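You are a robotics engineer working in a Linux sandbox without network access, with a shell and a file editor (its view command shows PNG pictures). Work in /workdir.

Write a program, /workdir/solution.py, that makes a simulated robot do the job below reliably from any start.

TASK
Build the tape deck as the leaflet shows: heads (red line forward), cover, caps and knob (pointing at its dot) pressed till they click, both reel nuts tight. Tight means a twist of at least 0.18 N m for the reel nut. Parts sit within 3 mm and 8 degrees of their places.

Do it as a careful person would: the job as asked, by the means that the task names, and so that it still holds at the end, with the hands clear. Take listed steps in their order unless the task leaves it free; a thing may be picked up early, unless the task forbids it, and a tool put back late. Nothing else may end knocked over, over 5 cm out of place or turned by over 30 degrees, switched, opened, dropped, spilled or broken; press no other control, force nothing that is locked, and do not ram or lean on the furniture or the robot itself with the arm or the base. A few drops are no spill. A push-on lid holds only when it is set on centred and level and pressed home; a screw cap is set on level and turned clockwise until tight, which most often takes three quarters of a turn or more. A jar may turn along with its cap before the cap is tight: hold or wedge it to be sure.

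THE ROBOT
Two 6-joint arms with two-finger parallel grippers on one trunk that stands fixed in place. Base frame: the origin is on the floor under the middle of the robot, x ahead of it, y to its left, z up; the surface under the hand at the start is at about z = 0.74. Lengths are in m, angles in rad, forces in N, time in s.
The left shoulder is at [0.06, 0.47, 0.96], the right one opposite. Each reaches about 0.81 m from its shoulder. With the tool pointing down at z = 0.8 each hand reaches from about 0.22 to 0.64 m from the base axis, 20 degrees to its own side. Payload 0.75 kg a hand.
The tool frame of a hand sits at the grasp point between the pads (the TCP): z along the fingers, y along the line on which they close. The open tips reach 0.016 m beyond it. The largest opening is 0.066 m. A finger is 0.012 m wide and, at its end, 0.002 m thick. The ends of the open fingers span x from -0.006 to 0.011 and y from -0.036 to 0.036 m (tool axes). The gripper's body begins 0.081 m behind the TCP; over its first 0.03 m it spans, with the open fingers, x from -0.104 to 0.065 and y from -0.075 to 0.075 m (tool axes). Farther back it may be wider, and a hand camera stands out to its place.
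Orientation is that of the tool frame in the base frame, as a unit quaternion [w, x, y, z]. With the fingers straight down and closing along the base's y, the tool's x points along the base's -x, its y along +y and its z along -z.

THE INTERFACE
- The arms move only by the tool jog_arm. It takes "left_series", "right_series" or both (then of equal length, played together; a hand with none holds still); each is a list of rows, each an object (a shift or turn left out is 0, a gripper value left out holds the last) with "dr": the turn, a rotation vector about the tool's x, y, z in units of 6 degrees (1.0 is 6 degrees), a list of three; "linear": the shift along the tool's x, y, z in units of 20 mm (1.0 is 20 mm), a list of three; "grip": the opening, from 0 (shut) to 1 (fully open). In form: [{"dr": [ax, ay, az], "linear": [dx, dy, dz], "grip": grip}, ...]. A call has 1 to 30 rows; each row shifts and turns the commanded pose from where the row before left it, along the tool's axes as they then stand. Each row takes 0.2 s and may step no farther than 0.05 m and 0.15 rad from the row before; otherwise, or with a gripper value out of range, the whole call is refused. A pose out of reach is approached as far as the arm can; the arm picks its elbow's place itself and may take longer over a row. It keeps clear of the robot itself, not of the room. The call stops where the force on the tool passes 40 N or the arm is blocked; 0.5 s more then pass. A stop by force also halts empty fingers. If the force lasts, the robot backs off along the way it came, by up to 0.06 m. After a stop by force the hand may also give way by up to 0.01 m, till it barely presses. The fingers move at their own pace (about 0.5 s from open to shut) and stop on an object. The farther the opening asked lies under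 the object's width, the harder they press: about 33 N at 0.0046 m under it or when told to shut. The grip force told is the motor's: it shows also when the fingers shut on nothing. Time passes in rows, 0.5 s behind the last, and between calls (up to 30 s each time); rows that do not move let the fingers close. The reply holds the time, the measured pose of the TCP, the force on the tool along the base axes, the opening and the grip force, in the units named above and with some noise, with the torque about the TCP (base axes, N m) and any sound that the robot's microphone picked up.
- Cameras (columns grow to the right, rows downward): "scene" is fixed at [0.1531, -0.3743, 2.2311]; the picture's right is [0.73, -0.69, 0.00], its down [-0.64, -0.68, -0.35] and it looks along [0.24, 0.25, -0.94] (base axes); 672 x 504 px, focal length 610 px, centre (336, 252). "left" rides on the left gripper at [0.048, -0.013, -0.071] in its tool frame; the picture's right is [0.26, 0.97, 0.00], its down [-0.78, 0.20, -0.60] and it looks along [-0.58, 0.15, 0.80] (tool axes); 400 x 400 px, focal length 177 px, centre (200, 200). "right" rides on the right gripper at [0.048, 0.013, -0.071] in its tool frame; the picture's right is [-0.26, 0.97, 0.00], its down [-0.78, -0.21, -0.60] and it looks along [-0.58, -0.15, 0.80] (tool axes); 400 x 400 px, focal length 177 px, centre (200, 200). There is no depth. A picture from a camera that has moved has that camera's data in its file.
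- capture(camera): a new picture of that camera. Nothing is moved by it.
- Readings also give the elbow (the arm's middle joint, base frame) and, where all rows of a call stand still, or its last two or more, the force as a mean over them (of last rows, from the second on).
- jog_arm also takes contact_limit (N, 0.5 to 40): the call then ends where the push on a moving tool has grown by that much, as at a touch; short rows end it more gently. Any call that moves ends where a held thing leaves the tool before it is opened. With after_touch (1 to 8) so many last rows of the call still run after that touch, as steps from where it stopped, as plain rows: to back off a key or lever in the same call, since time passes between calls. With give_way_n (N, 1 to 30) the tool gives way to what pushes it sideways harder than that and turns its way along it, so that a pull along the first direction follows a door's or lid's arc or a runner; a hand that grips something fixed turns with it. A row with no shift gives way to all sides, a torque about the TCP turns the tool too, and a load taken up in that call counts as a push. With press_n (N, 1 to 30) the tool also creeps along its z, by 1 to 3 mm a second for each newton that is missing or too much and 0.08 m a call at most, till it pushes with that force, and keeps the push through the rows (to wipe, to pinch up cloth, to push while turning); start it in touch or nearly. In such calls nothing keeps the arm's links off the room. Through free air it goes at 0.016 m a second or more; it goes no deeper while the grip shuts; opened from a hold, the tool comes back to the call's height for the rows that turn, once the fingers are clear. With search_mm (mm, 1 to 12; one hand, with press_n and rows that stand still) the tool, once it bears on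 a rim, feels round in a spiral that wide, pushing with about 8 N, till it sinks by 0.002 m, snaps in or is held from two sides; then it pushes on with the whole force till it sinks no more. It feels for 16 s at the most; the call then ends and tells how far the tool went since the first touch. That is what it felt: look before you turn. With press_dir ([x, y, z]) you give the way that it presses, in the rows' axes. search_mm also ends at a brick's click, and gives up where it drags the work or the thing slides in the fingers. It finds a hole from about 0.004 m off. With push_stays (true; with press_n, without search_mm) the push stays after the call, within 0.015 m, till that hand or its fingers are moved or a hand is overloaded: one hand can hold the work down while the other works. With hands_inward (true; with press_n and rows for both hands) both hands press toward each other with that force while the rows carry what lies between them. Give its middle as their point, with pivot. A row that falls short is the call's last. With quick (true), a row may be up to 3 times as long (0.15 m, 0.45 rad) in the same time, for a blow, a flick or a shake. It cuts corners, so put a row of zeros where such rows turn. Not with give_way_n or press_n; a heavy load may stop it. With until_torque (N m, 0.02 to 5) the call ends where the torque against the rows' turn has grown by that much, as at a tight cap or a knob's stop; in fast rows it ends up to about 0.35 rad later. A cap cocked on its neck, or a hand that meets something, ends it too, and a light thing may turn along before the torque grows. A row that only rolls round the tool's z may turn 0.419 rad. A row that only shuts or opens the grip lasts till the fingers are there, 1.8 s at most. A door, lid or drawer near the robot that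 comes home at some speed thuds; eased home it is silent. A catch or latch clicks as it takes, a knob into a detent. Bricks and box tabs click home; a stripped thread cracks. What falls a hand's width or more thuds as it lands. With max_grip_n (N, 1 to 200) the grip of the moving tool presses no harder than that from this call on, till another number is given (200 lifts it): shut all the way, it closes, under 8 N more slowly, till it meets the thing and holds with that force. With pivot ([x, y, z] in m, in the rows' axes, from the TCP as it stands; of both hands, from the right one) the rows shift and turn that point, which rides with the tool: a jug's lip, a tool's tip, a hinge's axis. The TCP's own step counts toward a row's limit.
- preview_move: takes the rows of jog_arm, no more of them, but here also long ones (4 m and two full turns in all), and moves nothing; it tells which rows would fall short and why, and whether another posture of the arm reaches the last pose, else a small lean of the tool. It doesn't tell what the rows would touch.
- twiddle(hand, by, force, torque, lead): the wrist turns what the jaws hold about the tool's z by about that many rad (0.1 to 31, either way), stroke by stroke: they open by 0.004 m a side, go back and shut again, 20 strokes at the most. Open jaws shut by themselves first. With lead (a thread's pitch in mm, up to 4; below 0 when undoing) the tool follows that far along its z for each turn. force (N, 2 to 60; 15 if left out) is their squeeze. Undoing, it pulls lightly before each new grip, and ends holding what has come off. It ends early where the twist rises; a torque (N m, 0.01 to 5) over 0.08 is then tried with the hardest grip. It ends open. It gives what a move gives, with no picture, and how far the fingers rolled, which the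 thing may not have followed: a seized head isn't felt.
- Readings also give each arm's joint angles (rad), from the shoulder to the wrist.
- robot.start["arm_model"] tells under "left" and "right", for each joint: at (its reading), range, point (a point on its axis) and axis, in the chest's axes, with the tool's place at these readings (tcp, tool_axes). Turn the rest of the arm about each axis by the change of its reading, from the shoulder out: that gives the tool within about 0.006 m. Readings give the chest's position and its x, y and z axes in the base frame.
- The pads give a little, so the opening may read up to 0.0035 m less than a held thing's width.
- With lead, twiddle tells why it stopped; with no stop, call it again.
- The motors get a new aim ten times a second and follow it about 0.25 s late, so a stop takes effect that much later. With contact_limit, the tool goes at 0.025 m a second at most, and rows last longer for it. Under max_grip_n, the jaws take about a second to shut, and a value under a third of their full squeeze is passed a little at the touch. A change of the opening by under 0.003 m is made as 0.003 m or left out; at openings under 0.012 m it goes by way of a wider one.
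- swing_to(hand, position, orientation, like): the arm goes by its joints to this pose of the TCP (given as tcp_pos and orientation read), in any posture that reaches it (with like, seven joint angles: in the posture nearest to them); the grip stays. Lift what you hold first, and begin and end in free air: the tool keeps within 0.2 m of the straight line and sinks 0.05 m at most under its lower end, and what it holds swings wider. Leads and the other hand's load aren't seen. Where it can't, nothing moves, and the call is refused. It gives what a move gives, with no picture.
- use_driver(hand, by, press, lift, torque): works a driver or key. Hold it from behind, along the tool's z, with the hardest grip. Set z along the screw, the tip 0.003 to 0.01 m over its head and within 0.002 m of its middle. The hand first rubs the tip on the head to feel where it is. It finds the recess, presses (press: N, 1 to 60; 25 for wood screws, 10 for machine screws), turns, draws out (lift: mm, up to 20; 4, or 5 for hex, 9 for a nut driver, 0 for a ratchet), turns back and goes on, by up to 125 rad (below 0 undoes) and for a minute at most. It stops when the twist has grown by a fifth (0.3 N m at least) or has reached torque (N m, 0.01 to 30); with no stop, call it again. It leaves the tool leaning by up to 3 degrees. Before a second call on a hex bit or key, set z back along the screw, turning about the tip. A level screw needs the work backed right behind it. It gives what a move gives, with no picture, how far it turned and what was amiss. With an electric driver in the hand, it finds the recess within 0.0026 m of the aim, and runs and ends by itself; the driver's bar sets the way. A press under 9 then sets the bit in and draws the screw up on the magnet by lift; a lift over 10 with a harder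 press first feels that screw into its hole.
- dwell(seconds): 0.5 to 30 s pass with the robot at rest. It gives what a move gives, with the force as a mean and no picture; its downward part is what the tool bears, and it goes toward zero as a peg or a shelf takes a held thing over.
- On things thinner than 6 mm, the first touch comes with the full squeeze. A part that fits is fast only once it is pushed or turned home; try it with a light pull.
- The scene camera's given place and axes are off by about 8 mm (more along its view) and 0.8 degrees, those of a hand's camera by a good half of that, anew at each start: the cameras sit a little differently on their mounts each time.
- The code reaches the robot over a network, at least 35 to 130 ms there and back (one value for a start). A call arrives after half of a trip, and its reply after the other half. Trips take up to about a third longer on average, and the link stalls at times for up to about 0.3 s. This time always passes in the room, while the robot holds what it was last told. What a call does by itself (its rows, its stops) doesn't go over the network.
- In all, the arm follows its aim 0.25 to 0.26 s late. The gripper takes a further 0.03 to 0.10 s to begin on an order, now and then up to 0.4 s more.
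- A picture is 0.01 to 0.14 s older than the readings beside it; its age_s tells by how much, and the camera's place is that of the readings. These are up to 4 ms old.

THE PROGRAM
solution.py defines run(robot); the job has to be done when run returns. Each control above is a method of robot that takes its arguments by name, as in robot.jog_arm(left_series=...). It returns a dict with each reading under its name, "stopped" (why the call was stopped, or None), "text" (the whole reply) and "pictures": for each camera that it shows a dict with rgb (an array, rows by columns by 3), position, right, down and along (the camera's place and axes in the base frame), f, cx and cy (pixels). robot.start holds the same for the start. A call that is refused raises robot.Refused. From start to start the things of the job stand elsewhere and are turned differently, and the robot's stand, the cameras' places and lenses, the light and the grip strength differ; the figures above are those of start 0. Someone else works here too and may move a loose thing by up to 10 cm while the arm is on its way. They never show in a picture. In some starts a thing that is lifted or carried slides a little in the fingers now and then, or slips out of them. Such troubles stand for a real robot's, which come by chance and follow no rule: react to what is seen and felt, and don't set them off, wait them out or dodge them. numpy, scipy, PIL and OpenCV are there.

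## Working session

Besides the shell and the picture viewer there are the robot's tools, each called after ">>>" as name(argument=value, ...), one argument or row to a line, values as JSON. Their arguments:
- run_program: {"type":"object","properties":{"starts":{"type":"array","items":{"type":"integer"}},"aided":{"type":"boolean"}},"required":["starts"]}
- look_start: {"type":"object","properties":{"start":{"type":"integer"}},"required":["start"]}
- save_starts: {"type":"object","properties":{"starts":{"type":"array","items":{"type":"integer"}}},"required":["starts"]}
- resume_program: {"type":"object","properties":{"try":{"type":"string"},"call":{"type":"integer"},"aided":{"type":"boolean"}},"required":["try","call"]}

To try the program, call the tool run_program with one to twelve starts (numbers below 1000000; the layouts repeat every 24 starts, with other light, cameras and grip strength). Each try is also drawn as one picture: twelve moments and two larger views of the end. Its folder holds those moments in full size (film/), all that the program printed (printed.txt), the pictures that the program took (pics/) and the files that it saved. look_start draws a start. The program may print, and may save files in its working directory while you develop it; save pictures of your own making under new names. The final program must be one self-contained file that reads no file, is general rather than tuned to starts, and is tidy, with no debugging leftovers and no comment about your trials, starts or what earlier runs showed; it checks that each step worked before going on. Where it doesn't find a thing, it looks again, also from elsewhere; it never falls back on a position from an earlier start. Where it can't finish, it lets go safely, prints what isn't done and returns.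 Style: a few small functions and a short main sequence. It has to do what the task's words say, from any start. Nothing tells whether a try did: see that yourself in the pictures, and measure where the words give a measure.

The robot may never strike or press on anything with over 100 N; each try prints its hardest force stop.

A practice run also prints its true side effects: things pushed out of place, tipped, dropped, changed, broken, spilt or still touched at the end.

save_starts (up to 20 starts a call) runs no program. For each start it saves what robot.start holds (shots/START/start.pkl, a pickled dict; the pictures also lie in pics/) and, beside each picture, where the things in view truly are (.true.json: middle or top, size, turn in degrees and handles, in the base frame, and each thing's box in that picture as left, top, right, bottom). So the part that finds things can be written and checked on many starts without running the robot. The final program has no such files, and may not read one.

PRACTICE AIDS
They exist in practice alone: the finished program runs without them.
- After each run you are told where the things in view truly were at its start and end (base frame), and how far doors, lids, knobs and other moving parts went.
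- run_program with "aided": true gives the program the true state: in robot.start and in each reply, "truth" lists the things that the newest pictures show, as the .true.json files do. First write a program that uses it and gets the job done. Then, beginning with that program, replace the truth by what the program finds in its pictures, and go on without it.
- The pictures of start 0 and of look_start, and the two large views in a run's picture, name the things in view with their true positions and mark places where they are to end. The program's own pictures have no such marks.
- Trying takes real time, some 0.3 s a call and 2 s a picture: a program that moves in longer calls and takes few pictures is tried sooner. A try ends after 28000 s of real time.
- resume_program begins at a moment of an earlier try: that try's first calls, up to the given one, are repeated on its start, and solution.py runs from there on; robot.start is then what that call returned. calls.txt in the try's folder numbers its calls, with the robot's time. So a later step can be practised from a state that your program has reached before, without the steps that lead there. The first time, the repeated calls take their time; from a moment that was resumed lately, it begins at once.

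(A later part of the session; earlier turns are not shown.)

```bash
cd /workdir && cat src/c_arm.py src/d_calib.py
```

```text
# ---------------------------------------------------------------- an arm with its camera

PLAY = np.array([4, 9, 4, 2.5, 2.5, 2]) * MM        # how far each joint trails its aim by friction, rad
SLACK = np.array([15, 32, 15, 12, 12, 10]) * MM     # a step back that surely reverses each joint
SAG = np.array([0, 8.5, 0, 0, 0, 0]) * MM
TRAVEL_COST = np.array([1, 1, 1, .5, .5, .35])


def rows_between(A, B):
    """Rows of jog_arm that lead from pose A to pose B."""
    x = untwist(inv(A) @ B)
    n = int(max(norm(x[:3]) / .047, norm(x[3:]) / .145)) + 1
    return [{'linear': (twist(-x * i / n)[:3, :3] @ x[:3] / n / .02).tolist(), 'dr': (x[3:] / n / (6 * DEG)).tolist()}
            for i in range(n)]


class Arm:
    """Moves one arm. Its calibration holds base pose (6), joint offsets (6) and camera mounting (6)."""

    def __init__(self, robot, name):
        self.robot, self.name, self.side = robot, name, 1 if name == 'right' else -1
        self.signs = np.array([self.side, 1, 1, self.side, 1, self.side])
        self.shoulder = np.array([.06, -.47 * self.side, .96])
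        self.lag, self.opening, self.load, self.clicked = np.zeros(6), OPEN, None, False
        self.read(robot.start)
        picture = robot.start['pictures'][name]
        axes = Rotation.from_matrix(np.array([picture[k] for k in ('right', 'down', 'along')]).T).as_matrix()
        self.nominal_mount = inv(forward(self.q)) @ frame(axes, picture['position'] - self.shoulder)
        self.guess_deck(np.array([.49, -.11, .812]))

    def guess_deck(self, middle):
        """Starts the calibration afresh, with the deck about there in the robot's frame."""
        self.cal = np.r_[self.shoulder - middle, np.zeros(15)]
        self.doubt = np.diag(np.r_[.05, .05, .01, .003, .003, .05, 1e-4, [.05] * 5, [.005] * 3, [.008] * 3] ** 2)

    def read(self, reply):
        """Takes in a reply; the finely read places of tool and elbow sharpen the coarse joint angles."""
        self.reply, get = reply, lambda key: np.array(reply[f'{self.name}_{key}'])
        tool = frame(Rotation.from_quat(np.roll(get('orientation'), -1)).as_matrix(), get('tcp_pos') - self.shoulder)
        coarse = np.delete(get('joint angles'), 2) * self.signs

        def misfit(q):
            elbow, M = links(q)
            return np.r_[untwist(inv(tool) @ M) * [8, 8, 8, .7, .7, .7], q - coarse,
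                         8 * (elbow[:3, 3] + self.shoulder - get('elbow'))]
        error, J = slopes(misfit, coarse)
        self.q = coarse - np.linalg.lstsq(J, error, rcond=None)[0]
        self.width = float(get('gripper_width'))
        return reply

    def tool(self, q=None, cal=None):
        """True tool pose at the joint readings q."""
        q, cal = self.q if q is None else q, self.cal if cal is None else cal
        return twist(cal[:6]) @ forward(q + cal[6:12])

    def mount(self, cal=None):
        return self.nominal_mount @ twist((self.cal if cal is None else cal)[12:])

    def outlines(self):
        """Point sets that stand for this arm and its load in a Room."""
        elbow, wrist = place(twist(self.cal[:6]) @ links(self.q)[0], [0, 0, 0]), place(self.tool(), -HAND * EZ)
        forearm = np.concatenate([joint + circle(.06) + .05 * EZ for joint in (elbow, wrist)])
        return [forearm, place(self.tool(), HULL), place(self.tool(), self.load)]

    def solve(self, tools):
        """Joint readings, shape (..., 2, 6), that put the tool there; NaN beyond reach or limits."""
        q = inverse(inv(twist(self.cal[:6])) @ tools) - self.cal[6:12]
        q[~((q > LOW) & (q < HIGH)).all(-1)] = np.nan
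        near = np.isfinite(q[..., 0]) & (tools[..., None, 0, 3] < self.cal[0] + .36)
        q[near] = np.where(clear_of_self(forward(q[near]))[:, None], q[near], np.nan)
        return q

    def nearest(self, tool, q=None):
        """The joint readings for a tool pose that lie next to q."""
        q = self.q if q is None else q
        options = inverse(inv(twist(self.cal[:6])) @ tool) - self.cal[6:12]
        options = q + (options - q + np.pi) % (2 * np.pi) - np.pi
        best = options[np.argmin(np.nan_to_num(abs(options - q).sum(1), nan=99))]
        if not ((best > LOW - .07) & (best < HIGH + .05)).all():
            raise Trouble('a pose is out of reach')
        return best

    def jog(self, rows, **options):
        """Plays rows; it is trouble if the held part is lost, or if the hand meets something while it is not meant to press."""
        for i in range(0, len(rows), 30):
            reply = self.read(self.robot.jog_arm(**{self.name + '_series': rows[i:i + 30]}, **options))
            stopped = reply['stopped'] or ''
            self.clicked |= 'snap' in reply['text']
            if 'now the measured' in reply['text'] or 'press_n' in options:
                self.lag = SAG
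            if self.load is not None and (self.width < .4 * self.opening or 'left the tool' in stopped):
                self.load = None
                raise Trouble('it has slipped out of the fingers')
            if ('passed its limit' in stopped or 'blocked' in stopped) and not {'press_n', 'contact_limit'} & set(options):
                raise Trouble(f'the {self.name} hand has met something')
            if stopped:
                break
        return self.reply

    def follow(self, path, **options):
        """Leads the joints through a path, aiming ahead of it by their friction."""
        rows, last, aim = [], self.q, forward(self.q + self.lag - SAG)
        for q in path:
            self.lag = np.clip(self.lag + 12 * np.sign(q - last) * np.maximum(abs(q - last) - 1e-3, 0), -PLAY, PLAY)
            last, before, aim = q, aim, forward(q + self.lag - SAG)
            rows += rows_between(before, aim)
        return self.jog(rows + [{}], **options)

    def line(self, goal, step=.02, **options):
        """Moves the tool straight to a pose."""
        start, path = self.tool(), [self.q]
        x = untwist(inv(start) @ goal)
        n = int(max(norm(x[:3]) / step, norm(x[3:]) / .12)) + 1
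        for i in range(1, n + 1):
            path.append(self.nearest(start @ twist(x * i / n), path[-1]))
        return self.follow(path[1:], **options)

    def rise(self, height, **options):
        return self.line(shift(z=height) @ self.tool(), **options)

    def settle(self, goal, tolerance=.9 * MM, tries=5, point=(0, 0, TIP)):
        """Brings a point of the tool to where the goal pose has it, every joint's play taken up for going down."""
        target = self.nearest(goal)
        sinking = self.nearest(shift(z=-2 * MM) @ goal) - target
        way = np.where(sinking > 0, 1, -1)
        for attempt in range(tries):
            miss = place(goal, point) - place(self.tool(), point)
            if attempt and norm(miss * [1, 1, .5]) < tolerance:
                return True
            share = 1 if attempt == 0 or norm(miss) > 3 * MM else .6
            before = self.q + self.lag - SAG
            self.lag = way * PLAY
            aim = self.q + share * (target - self.q) + self.lag - SAG
            poses = forward(np.array([before] + [aim - way * SLACK * k for k in (1, 1, .3, 0)]))
            self.jog([row for A, B in zip(poses, poses[1:]) for row in rows_between(A, B)] + [{}])
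        return False

    def press(self, force, rows=2, **options):
        """Pushes straight down with a force."""
        self.jog([{}] * rows, press_n=force, press_dir=(-self.tool()[2, :3]).tolist(), **options)

    def route(self, goal, room):
        """A joint path to the goal, arched as much as it takes to clear the room."""
        t = np.linspace(0, 1, 60)[:, None]
        plain = [-size * np.eye(6)[joint] for size in (0, .06, .12, .2, .3, .45, .6) for joint in (1, 2)]
        wild = np.linspace(.1, 1, 400)[:, None] * RANDOM.normal([0, -.5, -.3, 0, 0, 0], [.3, .4, .6, .5, .7, .5], (400, 6))
        for arch in [*plain, *wild]:
            path = self.q + t * (goal - self.q) + arch * np.minimum(1, 5 * np.minimum(t, 1 - t))
            free = room.clearance(self.tool(path), self.opening, self.load)
            wanted = np.minimum(.03, np.minimum(free[0] + t[:, 0] * .15, free[-1] + (1 - t[:, 0]) * .15) - .004)
            within = (path > np.minimum(LOW, self.q) - .08) & (path < np.maximum(HIGH, self.q) + .06)
            if (free > wanted).all() and within.all() and clear_of_self(forward(path[10:-10])).all():
                break
        else:
            raise Trouble('no free way')
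        tools = forward(path)
        size = np.max([norm(np.diff(tools[:, :3, 3], axis=0), axis=1) / .04, abs(np.diff(path, axis=0)).max(1) / .2,
                       norm(np.diff(tools[:, :3, :3], axis=0), axis=(1, 2)) / .19], 0)
        gone = np.r_[0, np.cumsum(size + 1e-9)]
        marks = np.linspace(0, gone[-1], int(gone[-1]) + 2)[1:]
        return np.stack([np.interp(marks, gone, joint) for joint in path.T], 1)

    def travel(self, goal, room):
        for attempt in range(4):
            self.follow(self.route(goal, room))
            if abs(self.q - goal).max() < .08:
                return
        raise Trouble(f'the {self.name} arm does not get where it should')

    def park(self, room):
        goal = np.r_[-.25 * self.side, -.75, 1.9, self.q[3:]]
        if abs(self.q - goal).max() > .1:
            self.travel(goal, room)

    def grip(self, width, **options):
        self.opening, self.load = min(width, OPEN), None
        if abs(self.width - self.opening) > MM:
            self.jog([{'grip': self.opening / OPEN}], **options)

    def aim_camera(self, target, distance, room, direction=-EZ, heading=None):
        """Joint readings that show the target above the fingertips, seen as nearly along direction as may be."""
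        azimuth, slant, roll, extra = grid(np.arange(16) * np.pi / 8, np.arange(0, 61, 10) * DEG, np.arange(18) * np.pi / 9, [0, .04, .1])
        rays = turn(EZ, azimuth) @ turn(EY, np.pi - slant) @ turn(EZ, roll)
        tools = frame(p=target) @ rays @ shift(z=-distance - extra) @ turn(EX, -.25) @ inv(self.mount())
        q = self.solve(tools)
        beam = np.stack(grid([-.012, 0, .012], [-.012, 0, .012], np.arange(-.15, -.03, .008)), -1)
        hidden = (room.above(place(frame(p=target) @ rays[::54], beam), 0) < 0).reshape(-1, 9, len(beam) // 9).any(2).mean(1)
        cost = 6 * angle_between(rays[:, :3, 2], direction) + 30 * extra + 8 * np.repeat(hidden, 54)
        cost = cost[:, None] + .5 * abs(q - self.q) @ TRAVEL_COST + .7 * strain(q)
        if heading is not None:
            cost += 3 * angle_between(-rays[:, :3, 1], np.array([np.cos(heading), np.sin(heading), 0]))[:, None]
        order = np.argsort(cost.ravel())[:np.isfinite(cost).sum()]
        for batch in np.array_split(order, 12):
            free = batch[room.clearance(tools[batch // 2], self.opening) > .025]
            if len(free):
                return q.reshape(-1, 6)[free[0]]
        raise Trouble('no view of that place')

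    def snap(self):
        return Picture(self, self.robot.capture(camera=self.name)['pictures'][self.name])


# ---------------------------------------------------------------- pictures and calibration

def sample(image, uv):
    """Bilinear look-up; zero outside the picture."""
    flat = np.float32(uv).reshape(-1, uv.shape[-2], 2)
    values = cv2.remap(image, flat, None, cv2.INTER_LINEAR)
    return values.reshape(uv.shape[:-1] + image.shape[2:])


class Picture:
    """A hand camera's picture, with the arm's state when it was taken."""

    def __init__(self, arm, data):
        self.arm, self.q, self.width = arm, arm.q.copy(), arm.width
        self.rgb, self.focal = np.float32(data['rgb']), data['f']
        self.centre, self.layers = np.array([data['cx'], data['cy']]) - .5, {}
        self.update()

    def update(self):
        """Takes the camera's pose from the arm's calibration, and marks what the fingers leave in view."""
        self.camera = self.arm.tool(self.q) @ self.arm.mount()
        self.view, self.up = inv(self.camera), EZ
        self.free = np.ones(self.rgb.shape[:2], np.float32)
        for finger in finger_points(self.width):
            uv = self.pixels(place(inv(self.arm.mount()), finger))
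            cv2.fillConvexPoly(self.free, cv2.convexHull(np.int32(np.clip(uv, -3000, 3000))), 0)
        self.free = cv2.erode(self.free, np.ones((5, 5)), borderValue=0)

    def from_hand(self):
        """Makes the tool's frame the one in which the picture is used."""
        self.camera, self.view, self.up = self.arm.mount(), inv(self.arm.mount()), self.arm.tool(self.q)[2, :3]
        return self

    def pixels(self, points):
        return points[..., :2] / np.maximum(points[..., 2:], .004) * self.focal + self.centre

    def project(self, points):
        return self.pixels(place(self.view, points))


def strokes(corners, count):
    """Points along the given line pieces, with a second point a little further along each."""
    t = np.linspace(.03, .97, count)[:, None]
    return (np.concatenate([a + t * (b - a) for a, b in corners]),
            np.concatenate([a + t * (b - a) + MM * unit(b - a) for a, b in corners]))


PLATE_CORNERS = np.array([[1, 1, 0], [1, -1, 0], [-1, -1, 0], [-1, 1, 0]]) * np.r_[PLATE, 0]
PLATE_EDGES = strokes(np.stack([PLATE_CORNERS, np.roll(PLATE_CORNERS, -1, 0)], 1), 50)
FINGER_LINES = np.array([[(-13.5, 36.5, -15), (-3.5, 33.7, 12.5)], [(-.5, 33.2, 15.8), (6.5, 33, 15.2)],
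                         [(6.8, 38.7, 15.5), (10, 45.3, 0)]]) * MM
FINGER_EDGES = strokes([*FINGER_LINES[:, ::-1], *(FINGER_LINES * [1, -1, 1])], 8)


def find_steps(picture, image, free, view, edges, reach):
    """Where the image steps from bright to dark across the projected edges (dark lies left of their way)."""
    points = place(view, edges[0])
    uv = picture.pixels(points)
    along = unit(picture.pixels(place(view, edges[1])) - uv)
    normal = along[:, ::-1] * [1, -1]
    s = np.arange(-reach - 2, reach + 2.01, .5)
    probes = uv[:, None] + s[:, None] * normal[:, None]
    profile = np.mean([sample(image, probes + k * along[:, None]) for k in (-1, 0, 1)], 0)
    seen = sample(free, probes) > .99
    step = (profile[:, :-4] - profile[:, 4:]) * seen[:, :-4] * seen[:, 4:]
    strong = step * (profile[:, :-4] > 1.4 * profile[:, 4:]) * np.exp(-.5 * (s[2:-2] / reach) ** 2)
    best = np.clip(strong.argmax(1), 2, step.shape[1] - 3)
    peak = np.take_along_axis(step, best[:, None] + np.arange(-2, 3), 1)
    weight = np.maximum(peak - .5 * peak.max(1, keepdims=True), 1e-9)
    offset = s[best + 2] + .5 * weight @ np.arange(-2, 3) / weight.sum(1)
    seen = seen[:, len(s) // 2 - 4] & seen[:, len(s) // 2 + 4] & (points[:, 2] > .02)
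    return seen & (peak[:, 2] > 25) & (strong.max(1) > 10), uv + offset[:, None] * normal, normal, seen


def edge_evidence(picture, image, free, view_of, edges, cal, reach):
    """Normal equations that a picture's edges give for the calibration, and the share of edges that fit."""
    view = view_of(cal)
    good, found, normal, seen = find_steps(picture, image, free, view, edges, reach)
    error, J = slopes(lambda x: ((picture.pixels(place(twist(x) @ view, edges[0][good])) - found[good])
                                 * normal[good]).sum(1), np.zeros(6))
    scale = max(.5, reach / 4)
    weight = 1 / (scale ** 2 + error ** 2)
    H, g = J.T @ (J * weight[:, None]), J.T @ (weight * error)
    wobble = inv(np.eye(6) + H * np.repeat([.15 * MM, .001], 3) ** 2)
    K = slopes(lambda c: untwist(view_of(c) @ inv(view)), cal)[1]
    return K.T @ wobble @ H @ K, K.T @ wobble @ g, (abs(error) < 1).sum() / max(seen.sum(), 20)


def calibrate(arm, pictures, prior, reaches, with_fingers=False):
    """Fits the arm's calibration to the plate's edges (and the fingers'); returns how well the worst picture fits."""
    mean, information = prior[0], inv(prior[1])
    sources = [(p, p.rgb.min(2), p.free, lambda c, p=p: inv(arm.tool(p.q, c) @ arm.mount(c)), PLATE_EDGES) for p in pictures]
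    if with_fingers:
        brightest = np.max([p.rgb.mean(2) for p in pictures], 0)
        sources.append((pictures[0], brightest, np.ones_like(brightest), lambda c: inv(arm.mount(c)), FINGER_EDGES))
    for reach in reaches:
        H, g, fits = zip(*[edge_evidence(*source, arm.cal, reach) for source in sources])
        arm.doubt = inv(information + sum(H))
        arm.cal = arm.cal - arm.doubt @ (sum(g) + information @ (arm.cal - mean))
    for p in pictures:
        p.update()
    return min(fits)


def spot_deck(picture):
    """Shift of the white plate with its dark head block from where the calibration has it."""
    cell = 5 * MM
    x, y = np.meshgrid(np.arange(-90, 91) * cell, np.arange(-110, 111) * cell, indexing='ij')
    uv = picture.project(np.stack([x, y, 0 * x], -1))
    blue, seen = sample(picture.rgb.min(2), uv), sample(picture.free, uv)
    white = (np.clip(blue / np.percentile(blue[seen > .5], 95), .3, .7) - .5) * seen
    x, y = x[55:-55, 70:-70], y[55:-55, 70:-70]
    pattern = np.where((abs(x) < PLATE[0]) & (abs(y) < PLATE[1]), 1., -1.5)
    pattern[(abs(x + .068) < .02) & (abs(y - .012) < .058)] = -3
    score = cv2.filter2D(np.float32(white), -1, np.float32(pattern), borderType=cv2.BORDER_CONSTANT)
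    return np.r_[(np.unravel_index(score.argmax(), score.shape) - np.array([90, 110])) * cell, 0]


def find_deck(arm, room):
    """Finds the deck from high above; returns the picture and the calibration that was assumed before."""
    for side, ahead in ((0, 0), (0, -.08), (.12, 0), (-.12, 0), (0, .08)):
        middle = arm.shoulder - arm.cal[:3]
        arm.travel(arm.aim_camera(np.array([ahead, side, 0]), .42, room), room)
        picture = arm.snap()
        arm.guess_deck(middle + spot_deck(picture))
        prior = arm.cal, arm.doubt
        if calibrate(arm, [picture], prior, (20, 16, 12, 8, 5, 3, 3)) > .6:
            return picture, prior
        arm.guess_deck(middle)
    raise Trouble('the deck is not to be seen')


def plate_colour(pictures):
    """The white plate's colour relative to its green: the cast of light and camera."""
    points = np.stack(grid(np.linspace(0, .12, 8), np.linspace(-.14, .14, 12), [0]), -1)
    colours = np.concatenate([sample(p.rgb, p.project(points))[sample(p.free, p.project(points)) > .9] for p in pictures])
    return np.median(colours / (colours[:, 1:2] + 1), 0)


def learn_arm(arm, room):
    """Looks at the deck with the wrist in many postures, to learn the arm's errors and where the deck is."""
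    first, prior = find_deck(arm, room)
    pictures = [first]
    outward = np.arctan2(*-arm.cal[1::-1])
    for heading, distance, x in ((2.6, .34, 0), (1.7, .3, -.04), (.8, .26, 0), (0, .3, 0), (-.8, .26, -.04), (-1.7, .3, 0), (-2.6, .24, -.04)):
        target = np.array([x, -.04 * arm.side, 0])
        arm.travel(arm.aim_camera(target, distance, room, heading=outward + heading * arm.side), room)
        pictures.append(arm.snap())
        calibrate(arm, pictures[-1:], (arm.cal, arm.doubt), (20, 12, 6))
        calibrate(arm, pictures, prior, (6, 4, 3))
    if calibrate(arm, pictures, prior, (12, 8, 5, 3, 2, 2), with_fingers=True) < .5:
        raise Trouble(f'the {arm.name} camera does not agree with its arm')
    arm.white = plate_colour(pictures)
    return pictures
```

```bash
cd /workdir && cat src/e_kinds.py src/f_vision.py
```

```text
# ---------------------------------------------------------------- what the parts look like (sizes in mm)

def circle(radius, count=20):
    a = np.arange(count) * 2 * np.pi / count
    return np.c_[np.cos(a), np.sin(a), 0 * a] * radius


def rows(*columns):
    """Table whose columns are points, directions or numbers, repeated where only one is given."""
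    columns = [np.atleast_2d(np.asarray(c, np.float32)) for c in columns]
    count = max(len(c) for c in columns)
    return np.hstack([np.broadcast_to(c, (count, c.shape[1])) for c in columns])


class Shape:
    """Edges (point, piece, the two faces' normals, worth inside the outline) and painted spots (point, normal, area)."""

    def __init__(self, size, paint, is_round, mirror=False):
        """A mirror shows its paint only where it reflects what is above."""
        self.size, self.paint, self.is_round, self.mirror = np.array(size) * MM, paint, is_round, mirror
        self.edges, self.spots = np.zeros((0, 13), np.float32), {}
        half = np.array(size) / 2
        self.scale = np.sqrt(size[0] * size[1]) * MM
        if is_round:
            self.hull = np.r_[circle(half[0], 12) + half[2] * EZ, circle(half[0], 12) - half[2] * EZ] * MM
        else:
            self.hull = box_points(*np.c_[-half, half])

    def edge(self, points, pieces, one, other, worth=1.):
        self.edges = np.r_[self.edges, rows(points * MM, pieces * MM, one, other, worth)]
        return self

    def spot(self, paint, points, normal, area, neutral=.5):
        """Adds spots that count for a pose where the paint shows more than neutral, else against it."""
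        points = np.atleast_2d(points)
        new = rows(points * MM, normal, area * MM ** 2 / len(points), neutral)
        self.spots[paint] = np.r_[self.spots.get(paint, new[:0]), new]
        return self

    def ring(self, radius, z, normal, other, worth=1., count=20):
        around = circle(1, count)
        return self.edge(around * radius + z * EZ, np.cross(EZ, around) * radius * 2 * np.pi / count, normal, other, worth)

    def band(self, paint, inner, outer, z, normal, worth=1., neutral=.5, count=10):
        radii = np.sqrt(inner ** 2 + (outer ** 2 - inner ** 2) * np.array([.2, .65]))
        points = np.r_[circle(radii[0], count), place(turn(EZ, np.pi / count), circle(radii[1], count))] + z * EZ
        return self.spot(paint, points, normal, worth * np.pi * (outer ** 2 - inner ** 2), neutral)


def cylinder(diameter, height, paint, holes=(0, 0), hub=0, mirror=False):
    """A round part with holes of these diameters in top and bottom."""
    shape, r, around = Shape((diameter, diameter, height), paint, True, mirror), diameter / 2, circle(1)
    for up, hole in zip((EZ, -EZ), holes):
        z = up[2] * height / 2
        shape.ring(r, z, up, around, .7).band(paint, max(hole, hub) / 2 + .5, r, z, up)
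        if hole:
            shape.ring(hole / 2, z, up, up, count=10).band('hole', 0, hole * .4, z, up, 3, .3, 2)
        if hub:
            shape.ring(hub / 2, z, up, up, count=10).band('brass', hole / 2 + 1, hub / 2, z, up, 2, count=5)
        before, after = (place(turn(EZ, a), around) for a in (-np.pi / 20, np.pi / 20))
        shape.edge(around * r + z / 2 * EZ, EZ * height / 2, before, after, 0)
        shape.spot(paint, around[::2] * r + z / 2 * EZ, around[::2], np.pi * r * height)
    return shape


def cuboid(size, paint, bevel=0., mirror=False, count=5):
    shape, half = Shape(size, paint, False, mirror), np.array(size) / 2
    t = (np.arange(count)[:, None] + .5) / count * 2 - 1
    for a, b, c in (np.roll(np.eye(3), k, 0) for k in range(3)):
        for i, j in ((1, 1), (1, -1), (-1, 1), (-1, -1)):
            shape.edge((i * a + j * b + t * c) * (half - .3 * bevel), 2 * c * half / count, i * a, j * b, .5)
        u, v = np.array(grid([-.65, 0, .65], [-.65, 0, .65]))[..., None]
        for i in (1, -1):
            shape.spot(paint, (u * a + v * b + i * c) * half, i * c, 4 * (a @ half) * (b @ half))
    return shape


def painted_line(shape, paint, start, end, normal, worth):
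    """A thin line that stands out from what is beside it."""
    points = np.linspace(start, end, 6)
    beside = 3.5 * unit(np.cross(normal, np.subtract(end, start)))
    shape.spot(paint, points, normal, worth, .15)
    return shape.spot(paint, np.r_[points + beside, points - beside], normal, -worth, 0)


def head(paint, mirror=False):
    shape = cuboid((22, 20, 20), paint, 2, mirror)
    painted_line(shape, 'red', (-10, 0, 10), (-2, 0, 10), EZ, 200)
    painted_line(shape, 'red', (-11, 0, -7), (-11, 0, 9), -EX, 300)
    plug = cuboid((8, 12, 8), 'green').spots['green']
    shape.spot('green', plug[:, :3] / MM - 14 * EZ, plug[:, 3:6], 1000, 0)
    shape.hull = np.r_[shape.hull, box_points((-4, 4), (-6, 6), (-18, -17))]
    return shape


def knob():
    shape = painted_line(cylinder(25, 17, 'black', (0, 5)), 'white', (2, 0, 8.5), (12, 0, 8.5), EZ, 300)
    return painted_line(shape, 'white', (12.5, 0, -1), (12.5, 0, 8), EX, 100)


def cover():
    """A box that is open below and at the front."""
    shape = cuboid((48, 124.5, 35), 'teal', count=8)
    front = shape.edges[:, 0] < -23 * MM
    shape.edges[front & (shape.edges[:, 2] < -17 * MM), :3] += [0, 0, 31.5 * MM]
    spots = shape.spots['teal']
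    spots[spots[:, 3] < -.5, 6:] *= [-.5, 1]
    return shape


def reel(paint):
    """A hub and a rim joined by three spokes, the first along x."""
    shape = Shape((127, 127, 12), paint, True)
    shape.ring(63.7, 6, EZ, circle(1, 40), count=40).ring(3.4, 6, EZ, EZ, count=10).ring(63.7, -6, -EZ, circle(1, 40), count=40)
    shape.band(paint, 55, 63, 6, EZ, 2, count=20).band(paint, 6, 21, 6, EZ, 2)
    radii = np.linspace(26, 50, 4)[:, None]
    for spoke in (0, 120, 240):
        ways = turn(EZ, (spoke + np.array([-18.5, 18.5, -9, 9, 32, 50, 70, 88])) * DEG)[:, :3, 0]
        for way in ways[:2]:
            shape.edge(radii * way + 6 * EZ, 8 * way, EZ, EZ, .6)
        for radius in (22, 54):
            shape.edge(radius * ways[4:] + 6 * EZ, np.cross(EZ, ways[4:]) * radius * .36, EZ, EZ, .6)
        shape.spot(paint, (radii[1::2] * ways[2:4, None]).reshape(-1, 3) + 6 * EZ, EZ, 1200)
        shape.spot(paint, (radii[1:3] * ways[5:7, None]).reshape(-1, 3) + 6 * EZ, EZ, -1200)
    return shape


SHAPES = {
    'full reel': reel('steel'), 'empty reel': reel('blue'), 'cover': cover(),
    'reel table': cylinder(49.3, 16, 'black', (8, 8)), 'reel nut': cylinder(28, 18, 'red', (0, 8)),
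    'cap': cylinder(15.6, 13, 'green', (0, 5)), 'guide roller': cylinder(26.6, 14, 'steel', (5.4, 5.4), mirror=True),
    'pinch roller': cylinder(31.4, 14, 'black', (4.6, 4.6), 15.3), 'spacer': cylinder(16.3, 10, 'brass', (4.6, 4.6), mirror=True),
    'knob': knob(),
    'erase head': head('black'), 'record head': head('brass', True), 'play head': head('steel'),
    'left tray': cuboid((119, 189, 12), 'pine', count=8), 'right tray': cuboid((119, 209, 12), 'pine', count=8),
    'leaflet': cuboid((297, 420, 1), 'steel', count=12), 'stand': cylinder(72, 36, 'pine')}


# ---------------------------------------------------------------- finding a shape's pose in pictures

BLURS = (3.2, 1.5, 0)


def paint_map(picture, name):
    """How much each pixel looks like a paint, from 0 to 1."""
    r, g, b = np.moveaxis(picture.rgb / np.float32(picture.arm.white), -1, 0)
    red, blue = np.log((r + 12) / (g + 12)), np.log((b + 12) / (g + 12))
    purple, warm = red + blue, (red - blue) / 2
    return {'red': lambda: ramp(purple, .12, .45) * ramp(red, .1, .3) * ramp(r, 10, 40),
            'green': lambda: ramp(red, .1, -.1) * ramp(blue, -.04, -.16) * ramp(purple, -.15, -.35),
            'blue': lambda: ramp(warm, -.05, -.25) * ramp(blue, .1, .25),
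            'teal': lambda: ramp(red, -.03, -.15) * ramp(abs(blue - .02), .25, .12) * ramp(purple, 0, -.1),
            'brass': lambda: np.maximum(ramp(purple, -.1, -.3) * ramp(red, -.2, -.08), .6 * ramp(g, 215, 240)),
            'pine': lambda: ramp(purple, -.02, -.12) * ramp(warm, .04, .14) * ramp(g, 50, 90),
            'steel': lambda: ramp(abs(warm), .2, .1) * ramp(abs(purple - .03), .2, .1) * ramp(g, 25, 85),
            'white': lambda: ramp(abs(warm), .3, .15) * ramp(g / (cv2.GaussianBlur(g, (0, 0), 3) + 5), 1, 1.4),
            'black': lambda: ramp(abs(warm) + g / 1000, .28, .17) * ramp(abs(purple - .04), .3, .15) * ramp(g, 170, 80),
            'hole': lambda: ramp(g / (cv2.GaussianBlur(g, (0, 0), 3) + 5), .9, .4)}[name]()


def edge_map(rgb):
    """Direction (as a doubled angle) and sharpness of colour edges, near 1 on any clear edge."""
    r, g, b = np.moveaxis(cv2.GaussianBlur(rgb, (0, 0), .6), -1, 0)
    level = cv2.GaussianBlur(r + g + b, (0, 0), 2.5) + 60
    shares = np.stack([r - g, b - g], -1) / (r + g + b + 40)[..., None]
    slope = [cv2.Scharr(np.dstack([r + g + b, shares]), -1, *d, scale=1 / 32) for d in ((1, 0), (0, 1))]
    dx, dy = (np.dstack([s[..., 0] / level, 6 * s[..., 1:]]) for s in slope)
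    doubled = np.dstack([(dy * dy - dx * dx).sum(2), -2 * (dx * dy).sum(2)])
    size = np.sqrt(np.hypot(doubled[..., 0], doubled[..., 1])) + 1e-6
    return doubled / (size * (cv2.dilate(size, np.ones((3, 3))) + .07))[..., None]


def layer(picture, name, level):
    """A picture's map of edges or of one paint at a level of blur, in thousandths."""
    if (name, level) not in picture.layers:
        if BLURS[level]:
            gain = 1 + .45 * BLURS[level] if name == 'edges' else 1
            made = gain * cv2.GaussianBlur(np.float32(layer(picture, name, 2)), (0, 0), BLURS[level] * (1 if name == 'edges' else .6))
        elif name == 'edges':
            made = 1000 * edge_map(picture.rgb) * picture.free[..., None]
        else:
            made = 1000 * paint_map(picture, name) * picture.free
        picture.layers[name, level] = np.int16(made)
    return picture.layers[name, level]


def look_up(image, u, v):
    return cv2.remap(image, u, v, cv2.INTER_LINEAR)


def agreement(shape, poses, picture, level):
    """How well each pose of the shape explains the picture: about 1 where all fits, 0 where nothing is seen."""
    M = np.float32(picture.view @ poses)
    R, t = M[:, :3, :3], M[:, :3, 3:]
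    eye = -(t * R).sum(1)
    focal, (cx, cy) = np.float32(picture.focal), np.float32(picture.centre)
    size = np.float32(shape.scale * focal / max(np.median(t[:, 2]), .03))

    def project(points):
        x, y, z = np.moveaxis((R.reshape(-1, 3) @ points.T).reshape(len(R), 3, -1) + t, 1, 0)
        zoom = focal / np.maximum(z, .01)
        return x * zoom, y * zoom, zoom

    def facing(points, normals):
        return eye @ normals.T - (points * normals).sum(1)

    E = shape.edges
    u, v, zoom = project(E[:, :3])
    du, dv, dz = np.moveaxis((R.reshape(-1, 3) @ E[:, 3:6].T).reshape(len(R), 3, -1), 1, 0)
    du, dv = du - u * dz / focal, dv - v * dz / focal
    length = np.sqrt(du * du + dv * dv) + np.float32(1e-9)
    one, other = facing(E[:, :3], E[:, 6:9]) > 0, facing(E[:, :3], E[:, 9:12]) > 0
    found = look_up(layer(picture, 'edges', level), u + cx, v + cy)
    fits = (found[..., 0] * (du * du - dv * dv) + found[..., 1] * (2 * du * dv)) / (1000 * length)
    fits -= np.float32(.15) * length * look_up(picture.free, u + cx, v + cy)
    score = (fits * zoom * ((one ^ other) + (one & other) * E[:, 12])).sum(1) / (3.5 * size)
    middle = t[:, :2, 0] * focal / t[:, 2]
    across = np.sign((u - middle[:, :1]) * dv - (v - middle[:, 1:]) * du) * (.06 * size + 1) / length
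    inside, outside = (look_up(layer(picture, shape.paint, level), u + cx + k * dv, v + cy - k * du) for k in (-across, across))
    seen = look_up(picture.free, u + cx + across * dv, v + cy - across * du)
    score += ((inside - outside) * seen * length * zoom * (one ^ other)).sum(1) / (9000 * size)
    for paint, S in shape.spots.items():
        u, v, zoom = project(S[:, :3])
        area = np.maximum(facing(S[:, :3], S[:, 3:6]), 0) * zoom * zoom * zoom * (S[:, 6] / focal)
        if shape.mirror and paint in (shape.paint, 'hole'):
            view, up = unit(eye), np.float32(picture.up @ poses[:, :3, :3])
            area *= .2 + .8 * ramp(2 * (view @ S[:, 3:6].T) * (up @ S[:, 3:6].T) - (view * up).sum(1)[:, None], -.1, .3)
        shown = look_up(layer(picture, paint, level), u + cx, v + cy) / np.float32(1000) - S[:, 7]
        score += (shown * area * look_up(picture.free, u + cx, v + cy)).sum(1) / size ** 2 * (.4 if paint == shape.paint else 1)
    return score


def jitter(poses, noise):
    """Poses shifted and turned about their own origins, along the axes of the frame they are given in."""
    moved = poses.copy()
    moved[:, :3, :3] = Rotation.from_rotvec(noise[:, 3:]).as_matrix() @ poses[:, :3, :3]
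    moved[:, :3, 3] += noise[:, :3]
    return moved


def surprise(poses, expected, shifts, angle):
    """What it costs poses to differ from the expected one, given the usual shifts along the axes and the usual turn."""
    moved = (poses[:, :3, 3] - expected[:3, 3]) / shifts
    turned = norm(poses[:, :3, :3] - expected[:3, :3], axis=(1, 2)) / (2 ** .5 * angle)
    return .05 * (np.log1p(moved ** 2).sum(1) + np.log1p(turned ** 2))


def search(shape, pictures, starts, spread, count=600, rounds=9, cost=lambda poses: 0):
    """Best pose and its agreement, sought around the starts; spread gives the doubt in shift and turn."""
    spread = np.array(spread, float)
    pixel = np.mean([norm(p.camera[:3, 3] - starts[0, :3, 3]) / p.focal for p in pictures])
    one_pixel = np.repeat([pixel, pixel / (.6 * shape.scale)], 3)
    poses = starts[np.arange(count) % len(starts)]
    poses, kept = jitter(poses, RANDOM.normal(size=(count, 6)) * spread), poses[:0]
    few = max(count // 4, 60)
    for step in np.geomspace(max(2.5, .03 * shape.scale / pixel), .12, rounds):
        level = 0 if step > 2 else 1 if step > .8 else 2
        poses = np.r_[kept, poses]
        score = np.mean([agreement(shape, poses, p, level) for p in pictures], 0)
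        order = np.argsort(cost(poses) - score)
        kept = poses[order[:max(3, int(few * min(step, 2.5) / 12))]]
        noise = RANDOM.normal(size=(few, 6)) * np.minimum(.6 * step * one_pixel, .5 * spread)
        poses = jitter(kept[np.arange(few) % len(kept)], noise)
    return kept[0], score[order[0]]
```

```bash
cd /workdir && cat src/g_scene.py src/i_steps.py
```

```text
# ---------------------------------------------------------------- the things on the table

COUNTS = {'spacer': 3, 'cap': 3, 'guide roller': 2, 'reel table': 2, 'reel nut': 2}
TRAYS, REELS = ('left tray', 'right tray'), ('full reel', 'empty reel')
FIXTURES, LARGE = TRAYS + ('leaflet', 'stand'), REELS + ('cover', 'reel table')
SMALL = tuple(kind for kind in SHAPES if kind not in FIXTURES + LARGE)
ONE_WAY_UP = ('cap', 'reel nut')
PEGS = {'left tray': [(-29, 72), (-29, 27), (-29, -17)], 'right tray': [(30, 80), (30, 28), (30, -26)]}
TRAY, STAND = TABLE + 12 * MM, TABLE + 36 * MM
YAWS = turn(EZ, np.arange(36) * 10 * DEG)
LIKELY, SURE = .45, .5      # agreement of a part with pictures from afar and from close by
UNSEEN = [block((-300, 300), (-700, 700), 0)] + [block((200 + 25 * i, 600), (-330, 330), -25 + 45 * i) for i in range(6)]


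def over_deck(points, margin=0.):
    return (abs(points[..., :2]) < PLATE + margin).all(-1)


class Part:
    def __init__(self, kind, pose, score=1.):
        self.kind, self.shape, self.pose, self.score = kind, SHAPES[kind], pose, score
        self.checked = self.fitted = False

    @property
    def middle(self):
        return self.pose[:3, 3]

    def top(self):
        return place(self.pose, self.shape.hull)[:, 2].max()

    def merit(self):
        """Of two parts seen in one place, the one that explains more."""
        return (self.score - .2) * self.shape.scale ** .5

    def outlines(self):
        """Point sets that stand for the part in a Room."""
        if self.kind == 'leaflet':
            return [place(self.pose, box_points((x, x + 50), (-220, 220), (0, 10), 1000)) for x in range(-160, 140, 50)]
        if self.kind in TRAYS:
            return [place(self.pose, P) for P in [self.shape.hull] + [disc(*peg, 3, 12) for peg in PEGS[self.kind]]]
        if self.on_stand():
            return self.stand().outlines()
        return [place(self.pose, P) for P in np.split(self.shape.hull, [8] if self.kind.endswith('head') else [])]

    def on_stand(self):
        return self.kind in REELS and STAND < self.middle[2] < STAND + .012

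    def stand(self):
        return Part('stand', shift(*self.middle[:2], (TABLE + STAND) / 2))

    def covers(self, points, margin=0.):
        """Whether points lie within the part's outline."""
        local = abs(place(inv(self.pose), points))
        if self.shape.is_round:
            local[..., 0], local[..., 1] = norm(local[..., :2], axis=-1), 0
        return (local < self.shape.size / 2 + margin).all(-1)

    def overlaps(self, other):
        return ((self.kind in FIXTURES) == (other.kind in FIXTURES)
                and (self.covers(other.middle, 3 * MM) or other.covers(self.middle, 3 * MM)))


def missing(parts, kinds=LARGE + SMALL):
    return [kind for kind in kinds if sum(p.kind == kind for p in parts) < COUNTS.get(kind, 1)]


def room_of(parts, more=()):
    roofs = [(p.middle.tolist(), 64 * MM, 6.5 * MM) for p in parts if p.on_stand()]
    return Room(DECK + [points for p in parts for points in p.outlines()] + list(more), roofs)


def lying(shape, R):
    """The shape turned by R, with its lowest point at height zero."""
    return shift(z=-place(R, shape.hull)[:, 2].min()) @ R


def rests(kind):
    """The ways in which a kind of thing lies on a level surface."""
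    shape, upright, flipped, side = SHAPES[kind], np.eye(4), turn(EX, np.pi), turn(EX, np.pi / 2)
    if kind == 'leaflet':
        return [lying(shape, turn(EY, -60 * DEG))]
    if kind in FIXTURES + REELS + ('cover',):
        return [lying(shape, upright)]
    if kind.endswith('head'):
        return [shift(z=10 * MM)] + [lying(shape, R) for R in (upright, flipped, *(side @ YAWS[::9]))]
    if kind == 'knob':
        return [lying(shape, R) for R in (upright, flipped, *(side @ YAWS[::9]))]
    return [lying(shape, R) for R in ((upright, flipped, side) if kind in ONE_WAY_UP else (upright, side))]


def leanings(kind):
    """Ways in which a small round part may lean on something."""
    tilts = (20, 35, 55) if kind in SMALL and SHAPES[kind].is_round else ()
    return [lying(SHAPES[kind], turn(EX, tilt * DEG)) for tilt in tilts]


def all_ways(kind):
    return rests(kind) + leanings(kind)


def floors(kind, spot, parts):
    """Heights of what a thing at that spot may lie on."""
    if kind in FIXTURES:
        return [TABLE]
    lowest = [0.] if over_deck(spot, .005) else [STAND, TABLE] if kind in REELS else [TABLE]
    return lowest + [p.top() for p in parts if p.kind in TRAYS + LARGE and p.covers(np.r_[spot[:2], p.middle[2]], .015)]


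def resting_starts(kind, spot, parts, ways):
    """For each of some ways to lie at a spot, poses to start a search from."""
    yaws = YAWS[np.arange(-2, 3)] if kind in FIXTURES else YAWS
    return [shift(*spot[:2], z) @ yaws @ way for z in floors(kind, spot, parts) for way in ways]


def sight(picture, points, parts):
    """How well a picture shows the points: from nearby, from above, and not behind fingers, deck or reels."""
    ray = picture.camera[:3, 3] - points

    def at_height(z):
        return points + ray * (z - points[..., 2:]) / ray[..., 2:]
    hidden = over_deck(at_height(0), .004) & (points[..., 2] < 0)
    for reel in (p for p in parts if p.on_stand()):
        hidden |= reel.covers(at_height(reel.middle[2])) & (points[..., 2] < STAND)
    steep = np.maximum(ray[..., 2], 0) / norm(ray, axis=-1)
    return sample(picture.free, picture.project(points)) * ~hidden * steep ** 4 / (ray * ray).sum(-1)


def best_views(pictures, point, parts, count=4):
    worth = np.array([sight(p, point[None], parts)[0] for p in pictures])
    return [pictures[i] for i in np.argsort(-worth)[:count] if worth[i] > .08 * worth.max()]


class Overview:
    """Pictures laid together over the table, to tell where a paint shows."""
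    CELL = 3 * MM

    def __init__(self, pictures, parts, deck_too):
        self.pictures, self.parts, self.looks = pictures, parts, {}
        x, y = np.meshgrid(np.arange(-.32, .4, self.CELL), np.arange(-.7, .76, self.CELL), indexing='ij')
        self.points = np.stack([x, y, 0 * x], -1)
        self.points[..., 2] = np.where(over_deck(self.points, .004), 0, TABLE)
        self.allowed = (x > TABLE_EDGE - .03) & (deck_too | (self.points[..., 2] < 0))
        for leaflet in (p for p in parts if p.kind == 'leaflet'):
            local = place(inv(leaflet.pose), self.points)
            self.allowed &= (local[..., 2] > .008) | (abs(local[..., 1]) > .33)

    def evidence(self, paint, height):
        if height not in self.looks:
            points = self.points + height * EZ
            self.looks[height] = [(np.float32(p.project(points)), np.float32(sight(p, points, self.parts) * self.allowed))
                                  for p in self.pictures]
        shown = sum(sample(layer(p, paint, 2), uv) * worth for p, (uv, worth) in zip(self.pictures, self.looks[height]))
        return shown / (1000 * sum(worth for _, worth in self.looks[height]) + 500)

    def patches(self, paint, size, heights, count):
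        """The spots that look most like a patch of that paint and size."""
        maps, size = [self.evidence(paint, h) for h in heights], size / self.CELL
        blobs = np.max([cv2.GaussianBlur(m, (0, 0), .3 * size) - cv2.GaussianBlur(m, (0, 0), .6 * size) for m in maps], 0)
        peaks = np.argwhere((blobs == cv2.dilate(blobs, np.ones((int(size * .6) * 2 + 1,) * 2))) & (blobs > .04))
        return [self.points[i] + heights[0] * EZ for i in sorted(map(tuple, peaks), key=lambda i: -blobs[i])[:count]]

    def candidates(self, kind):
        shape = SHAPES[kind]
        if kind not in SMALL:
            return self.patches(shape.paint, shape.scale, (.048, .024) if kind in REELS else (.024,), 5)
        spots = []
        for paint in {'black': ('black', 'steel', 'brass'), 'steel': ('steel', 'black')}.get(shape.paint, [shape.paint]):
            for new in self.patches(paint, .02, (.012, .024), 14 if paint == shape.paint else 10):
                if all(norm(new - old) > .01 for old in spots):
                    spots.append(new)
        return spots

    def sightings(self, kind, ways):
        """Likely places of a kind of thing that lies in one of these ways, as parts, the best first."""
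        spots = [s for s in self.candidates(kind) if not any(p.covers(s) for p in self.parts if p.kind not in FIXTURES)]
        found, distinct = [guess(kind, best_views(self.pictures, s, self.parts), s, self.parts, ways) for s in spots], []
        for part in sorted(filter(None, found), key=lambda part: -part.score):
            if not any(part.overlaps(p) for p in self.parts + distinct):
                distinct.append(part)
        return distinct


def guess(kind, pictures, spot, parts, ways):
    """A part of that kind near the spot, if the pictures allow for one."""
    if pictures:
        starts, doubt = np.concatenate(resting_starts(kind, spot, parts, ways)), .002 + .1 * SHAPES[kind].scale
        pose, score = search(SHAPES[kind], pictures[:2], starts, [doubt, doubt, 0, 0, 0, .1], max(400, 4 * len(starts)), 4)
        if score > .5 * LIKELY:
            starts[:, :2, 3] = pose[:2, 3]
            return Part(kind, *search(SHAPES[kind], pictures, starts, [doubt / 2, doubt / 2, 0, 0, 0, .1], 900))


def find_leaflet(pictures):
    views = best_views(pictures, np.array([.3, 0, 0]), [])
    starts = shift(.37, 0, TABLE) @ rests('leaflet')[0]
    return Part('leaflet', *search(SHAPES['leaflet'], views, starts[None], [.04, .07, 0, 0, 0, .25], 3000, 14))


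def take_stock(pictures, parts):
    """Adds to the parts the things that the pictures show, the plainest kinds first."""
    for kinds, ways in ((TRAYS, rests), (LARGE, rests), (('reel nut', 'cap'), rests), (SMALL, rests), (SMALL, all_ways)):
        overview = Overview(pictures, parts, False)
        found = [new for kind in missing(parts, kinds) for new in overview.sightings(kind, ways(kind))]
        for new in sorted(found, key=Part.merit, reverse=True):
            if new.score > LIKELY and missing(parts, [new.kind]) and not any(new.overlaps(p) for p in parts):
                parts.append(new)


def tilt(pose, other):
    """Angle between the ways up of two poses, as seen from the part."""
    return angle_between(pose[2, :3], other[2, :3])


def locate(kind, pictures, spot, parts):
    """A part near a spot: lying in one of its ways, or leaning if that fits clearly better."""
    def fits(ways, parts):
        found = [search(shape, pictures, starts, [4 * MM, 4 * MM, 0, 0, 0, .1], 700, 7) for starts in resting_starts(kind, spot, parts, ways)]
        return [pose for pose, _ in sorted(found, key=lambda f: -f[1])]
    shape = SHAPES[kind]
    poses = fits(rests(kind), parts)
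    level = max((Part(kind, *search(shape, pictures, pose[None], [MM, MM, 0, 0, 0, .05], 300)) for pose in poses[:3]), key=Part.merit)
    starts = np.array(poses[:4])
    starts[:, :3, 3] = level.middle
    leaning = max((Part(kind, *search(shape, pictures, np.array(s), [2 * MM, 2 * MM, 2 * MM, a, a, a], 1800, 12))
                   for s, a in ((starts, .4), (fits(leanings(kind), [])[:2], .1)) if len(s)), key=Part.merit)
    ground = room_of(parts).above(leaning.middle + circle(shape.size.max() / 2 + 2 * MM), 0)
    gain = .06 if np.ptp(ground) > 2 * MM else .2
    return leaning if leaning.score > level.score + gain and tilt(leaning.pose, level.pose) > 9 * DEG else level


def identify(kind, pictures, spot, parts):
    """The part at a spot: of the expected kind, unless another kind explains the pictures clearly better."""
    part = locate(kind, pictures, spot, parts)
    rivals = [guess(other, pictures, spot, parts, rests(other)) for other in SMALL if other != kind] if kind in SMALL else []
    say('identify', kind, '%.2f' % part.score, [(r.kind, round(float(r.score), 2)) for r in rivals if r and r.overlaps(part)])
    rivals = [r for r in rivals if r and r.overlaps(part) and r.score > SURE and r.merit() > 1.15 * part.merit()]
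    return locate(max(rivals, key=Part.merit).kind, pictures, spot, parts) if rivals else part


# ---------------------------------------------------------------- the leaflet's steps

POSTS = GUIDE_POSTS + [PINCH_POST]
NUT_TIGHT = 37 * MM


class Step:
    """A kind of part, the place of its middle, how far it slides into that place (all mm), and whether it clicks."""

    def __init__(self, kind, spot, height, slide, clicks=False):
        self.kind, self.goal, self.slide, self.clicks = kind, frame(p=np.r_[spot, height] * MM), slide * MM, clicks
        self.poses = self.goal @ YAWS if kind in REELS else alike(kind, self.goal)
        self.force, self.home = 20 if clicks else 4, NUT_TIGHT if kind == 'reel nut' else height * MM
        self.releases = np.array([0, 1.5, 3] if slide < 20 or clicks else [0, 2.5, 5, 7.5]) * MM


STEPS = ([Step(kind, socket, 20, 8, True) for kind, socket in zip(('erase head', 'record head', 'play head'), SOCKETS)]
         + [Step('cover', SOCKETS[1], 17.5, 30, True), Step('knob', KNOB_SHAFT, 10, 10.5, True)]
         + [Step('spacer', post, 5, 33) for post in POSTS]
         + [Step(kind, post, 17, 23) for kind, post in zip(('guide roller', 'guide roller', 'pinch roller'), POSTS)]
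         + [Step('cap', post, 30.5, 9, True) for post in POSTS]
         + [Step('reel table', spindle, 8, 37) for spindle in SPINDLES]
         + [Step(kind, spindle, 22, 21) for kind, spindle in zip(REELS, SPINDLES)]
         + [Step('reel nut', spindle, 44, 2.5) for spindle in SPINDLES])
```

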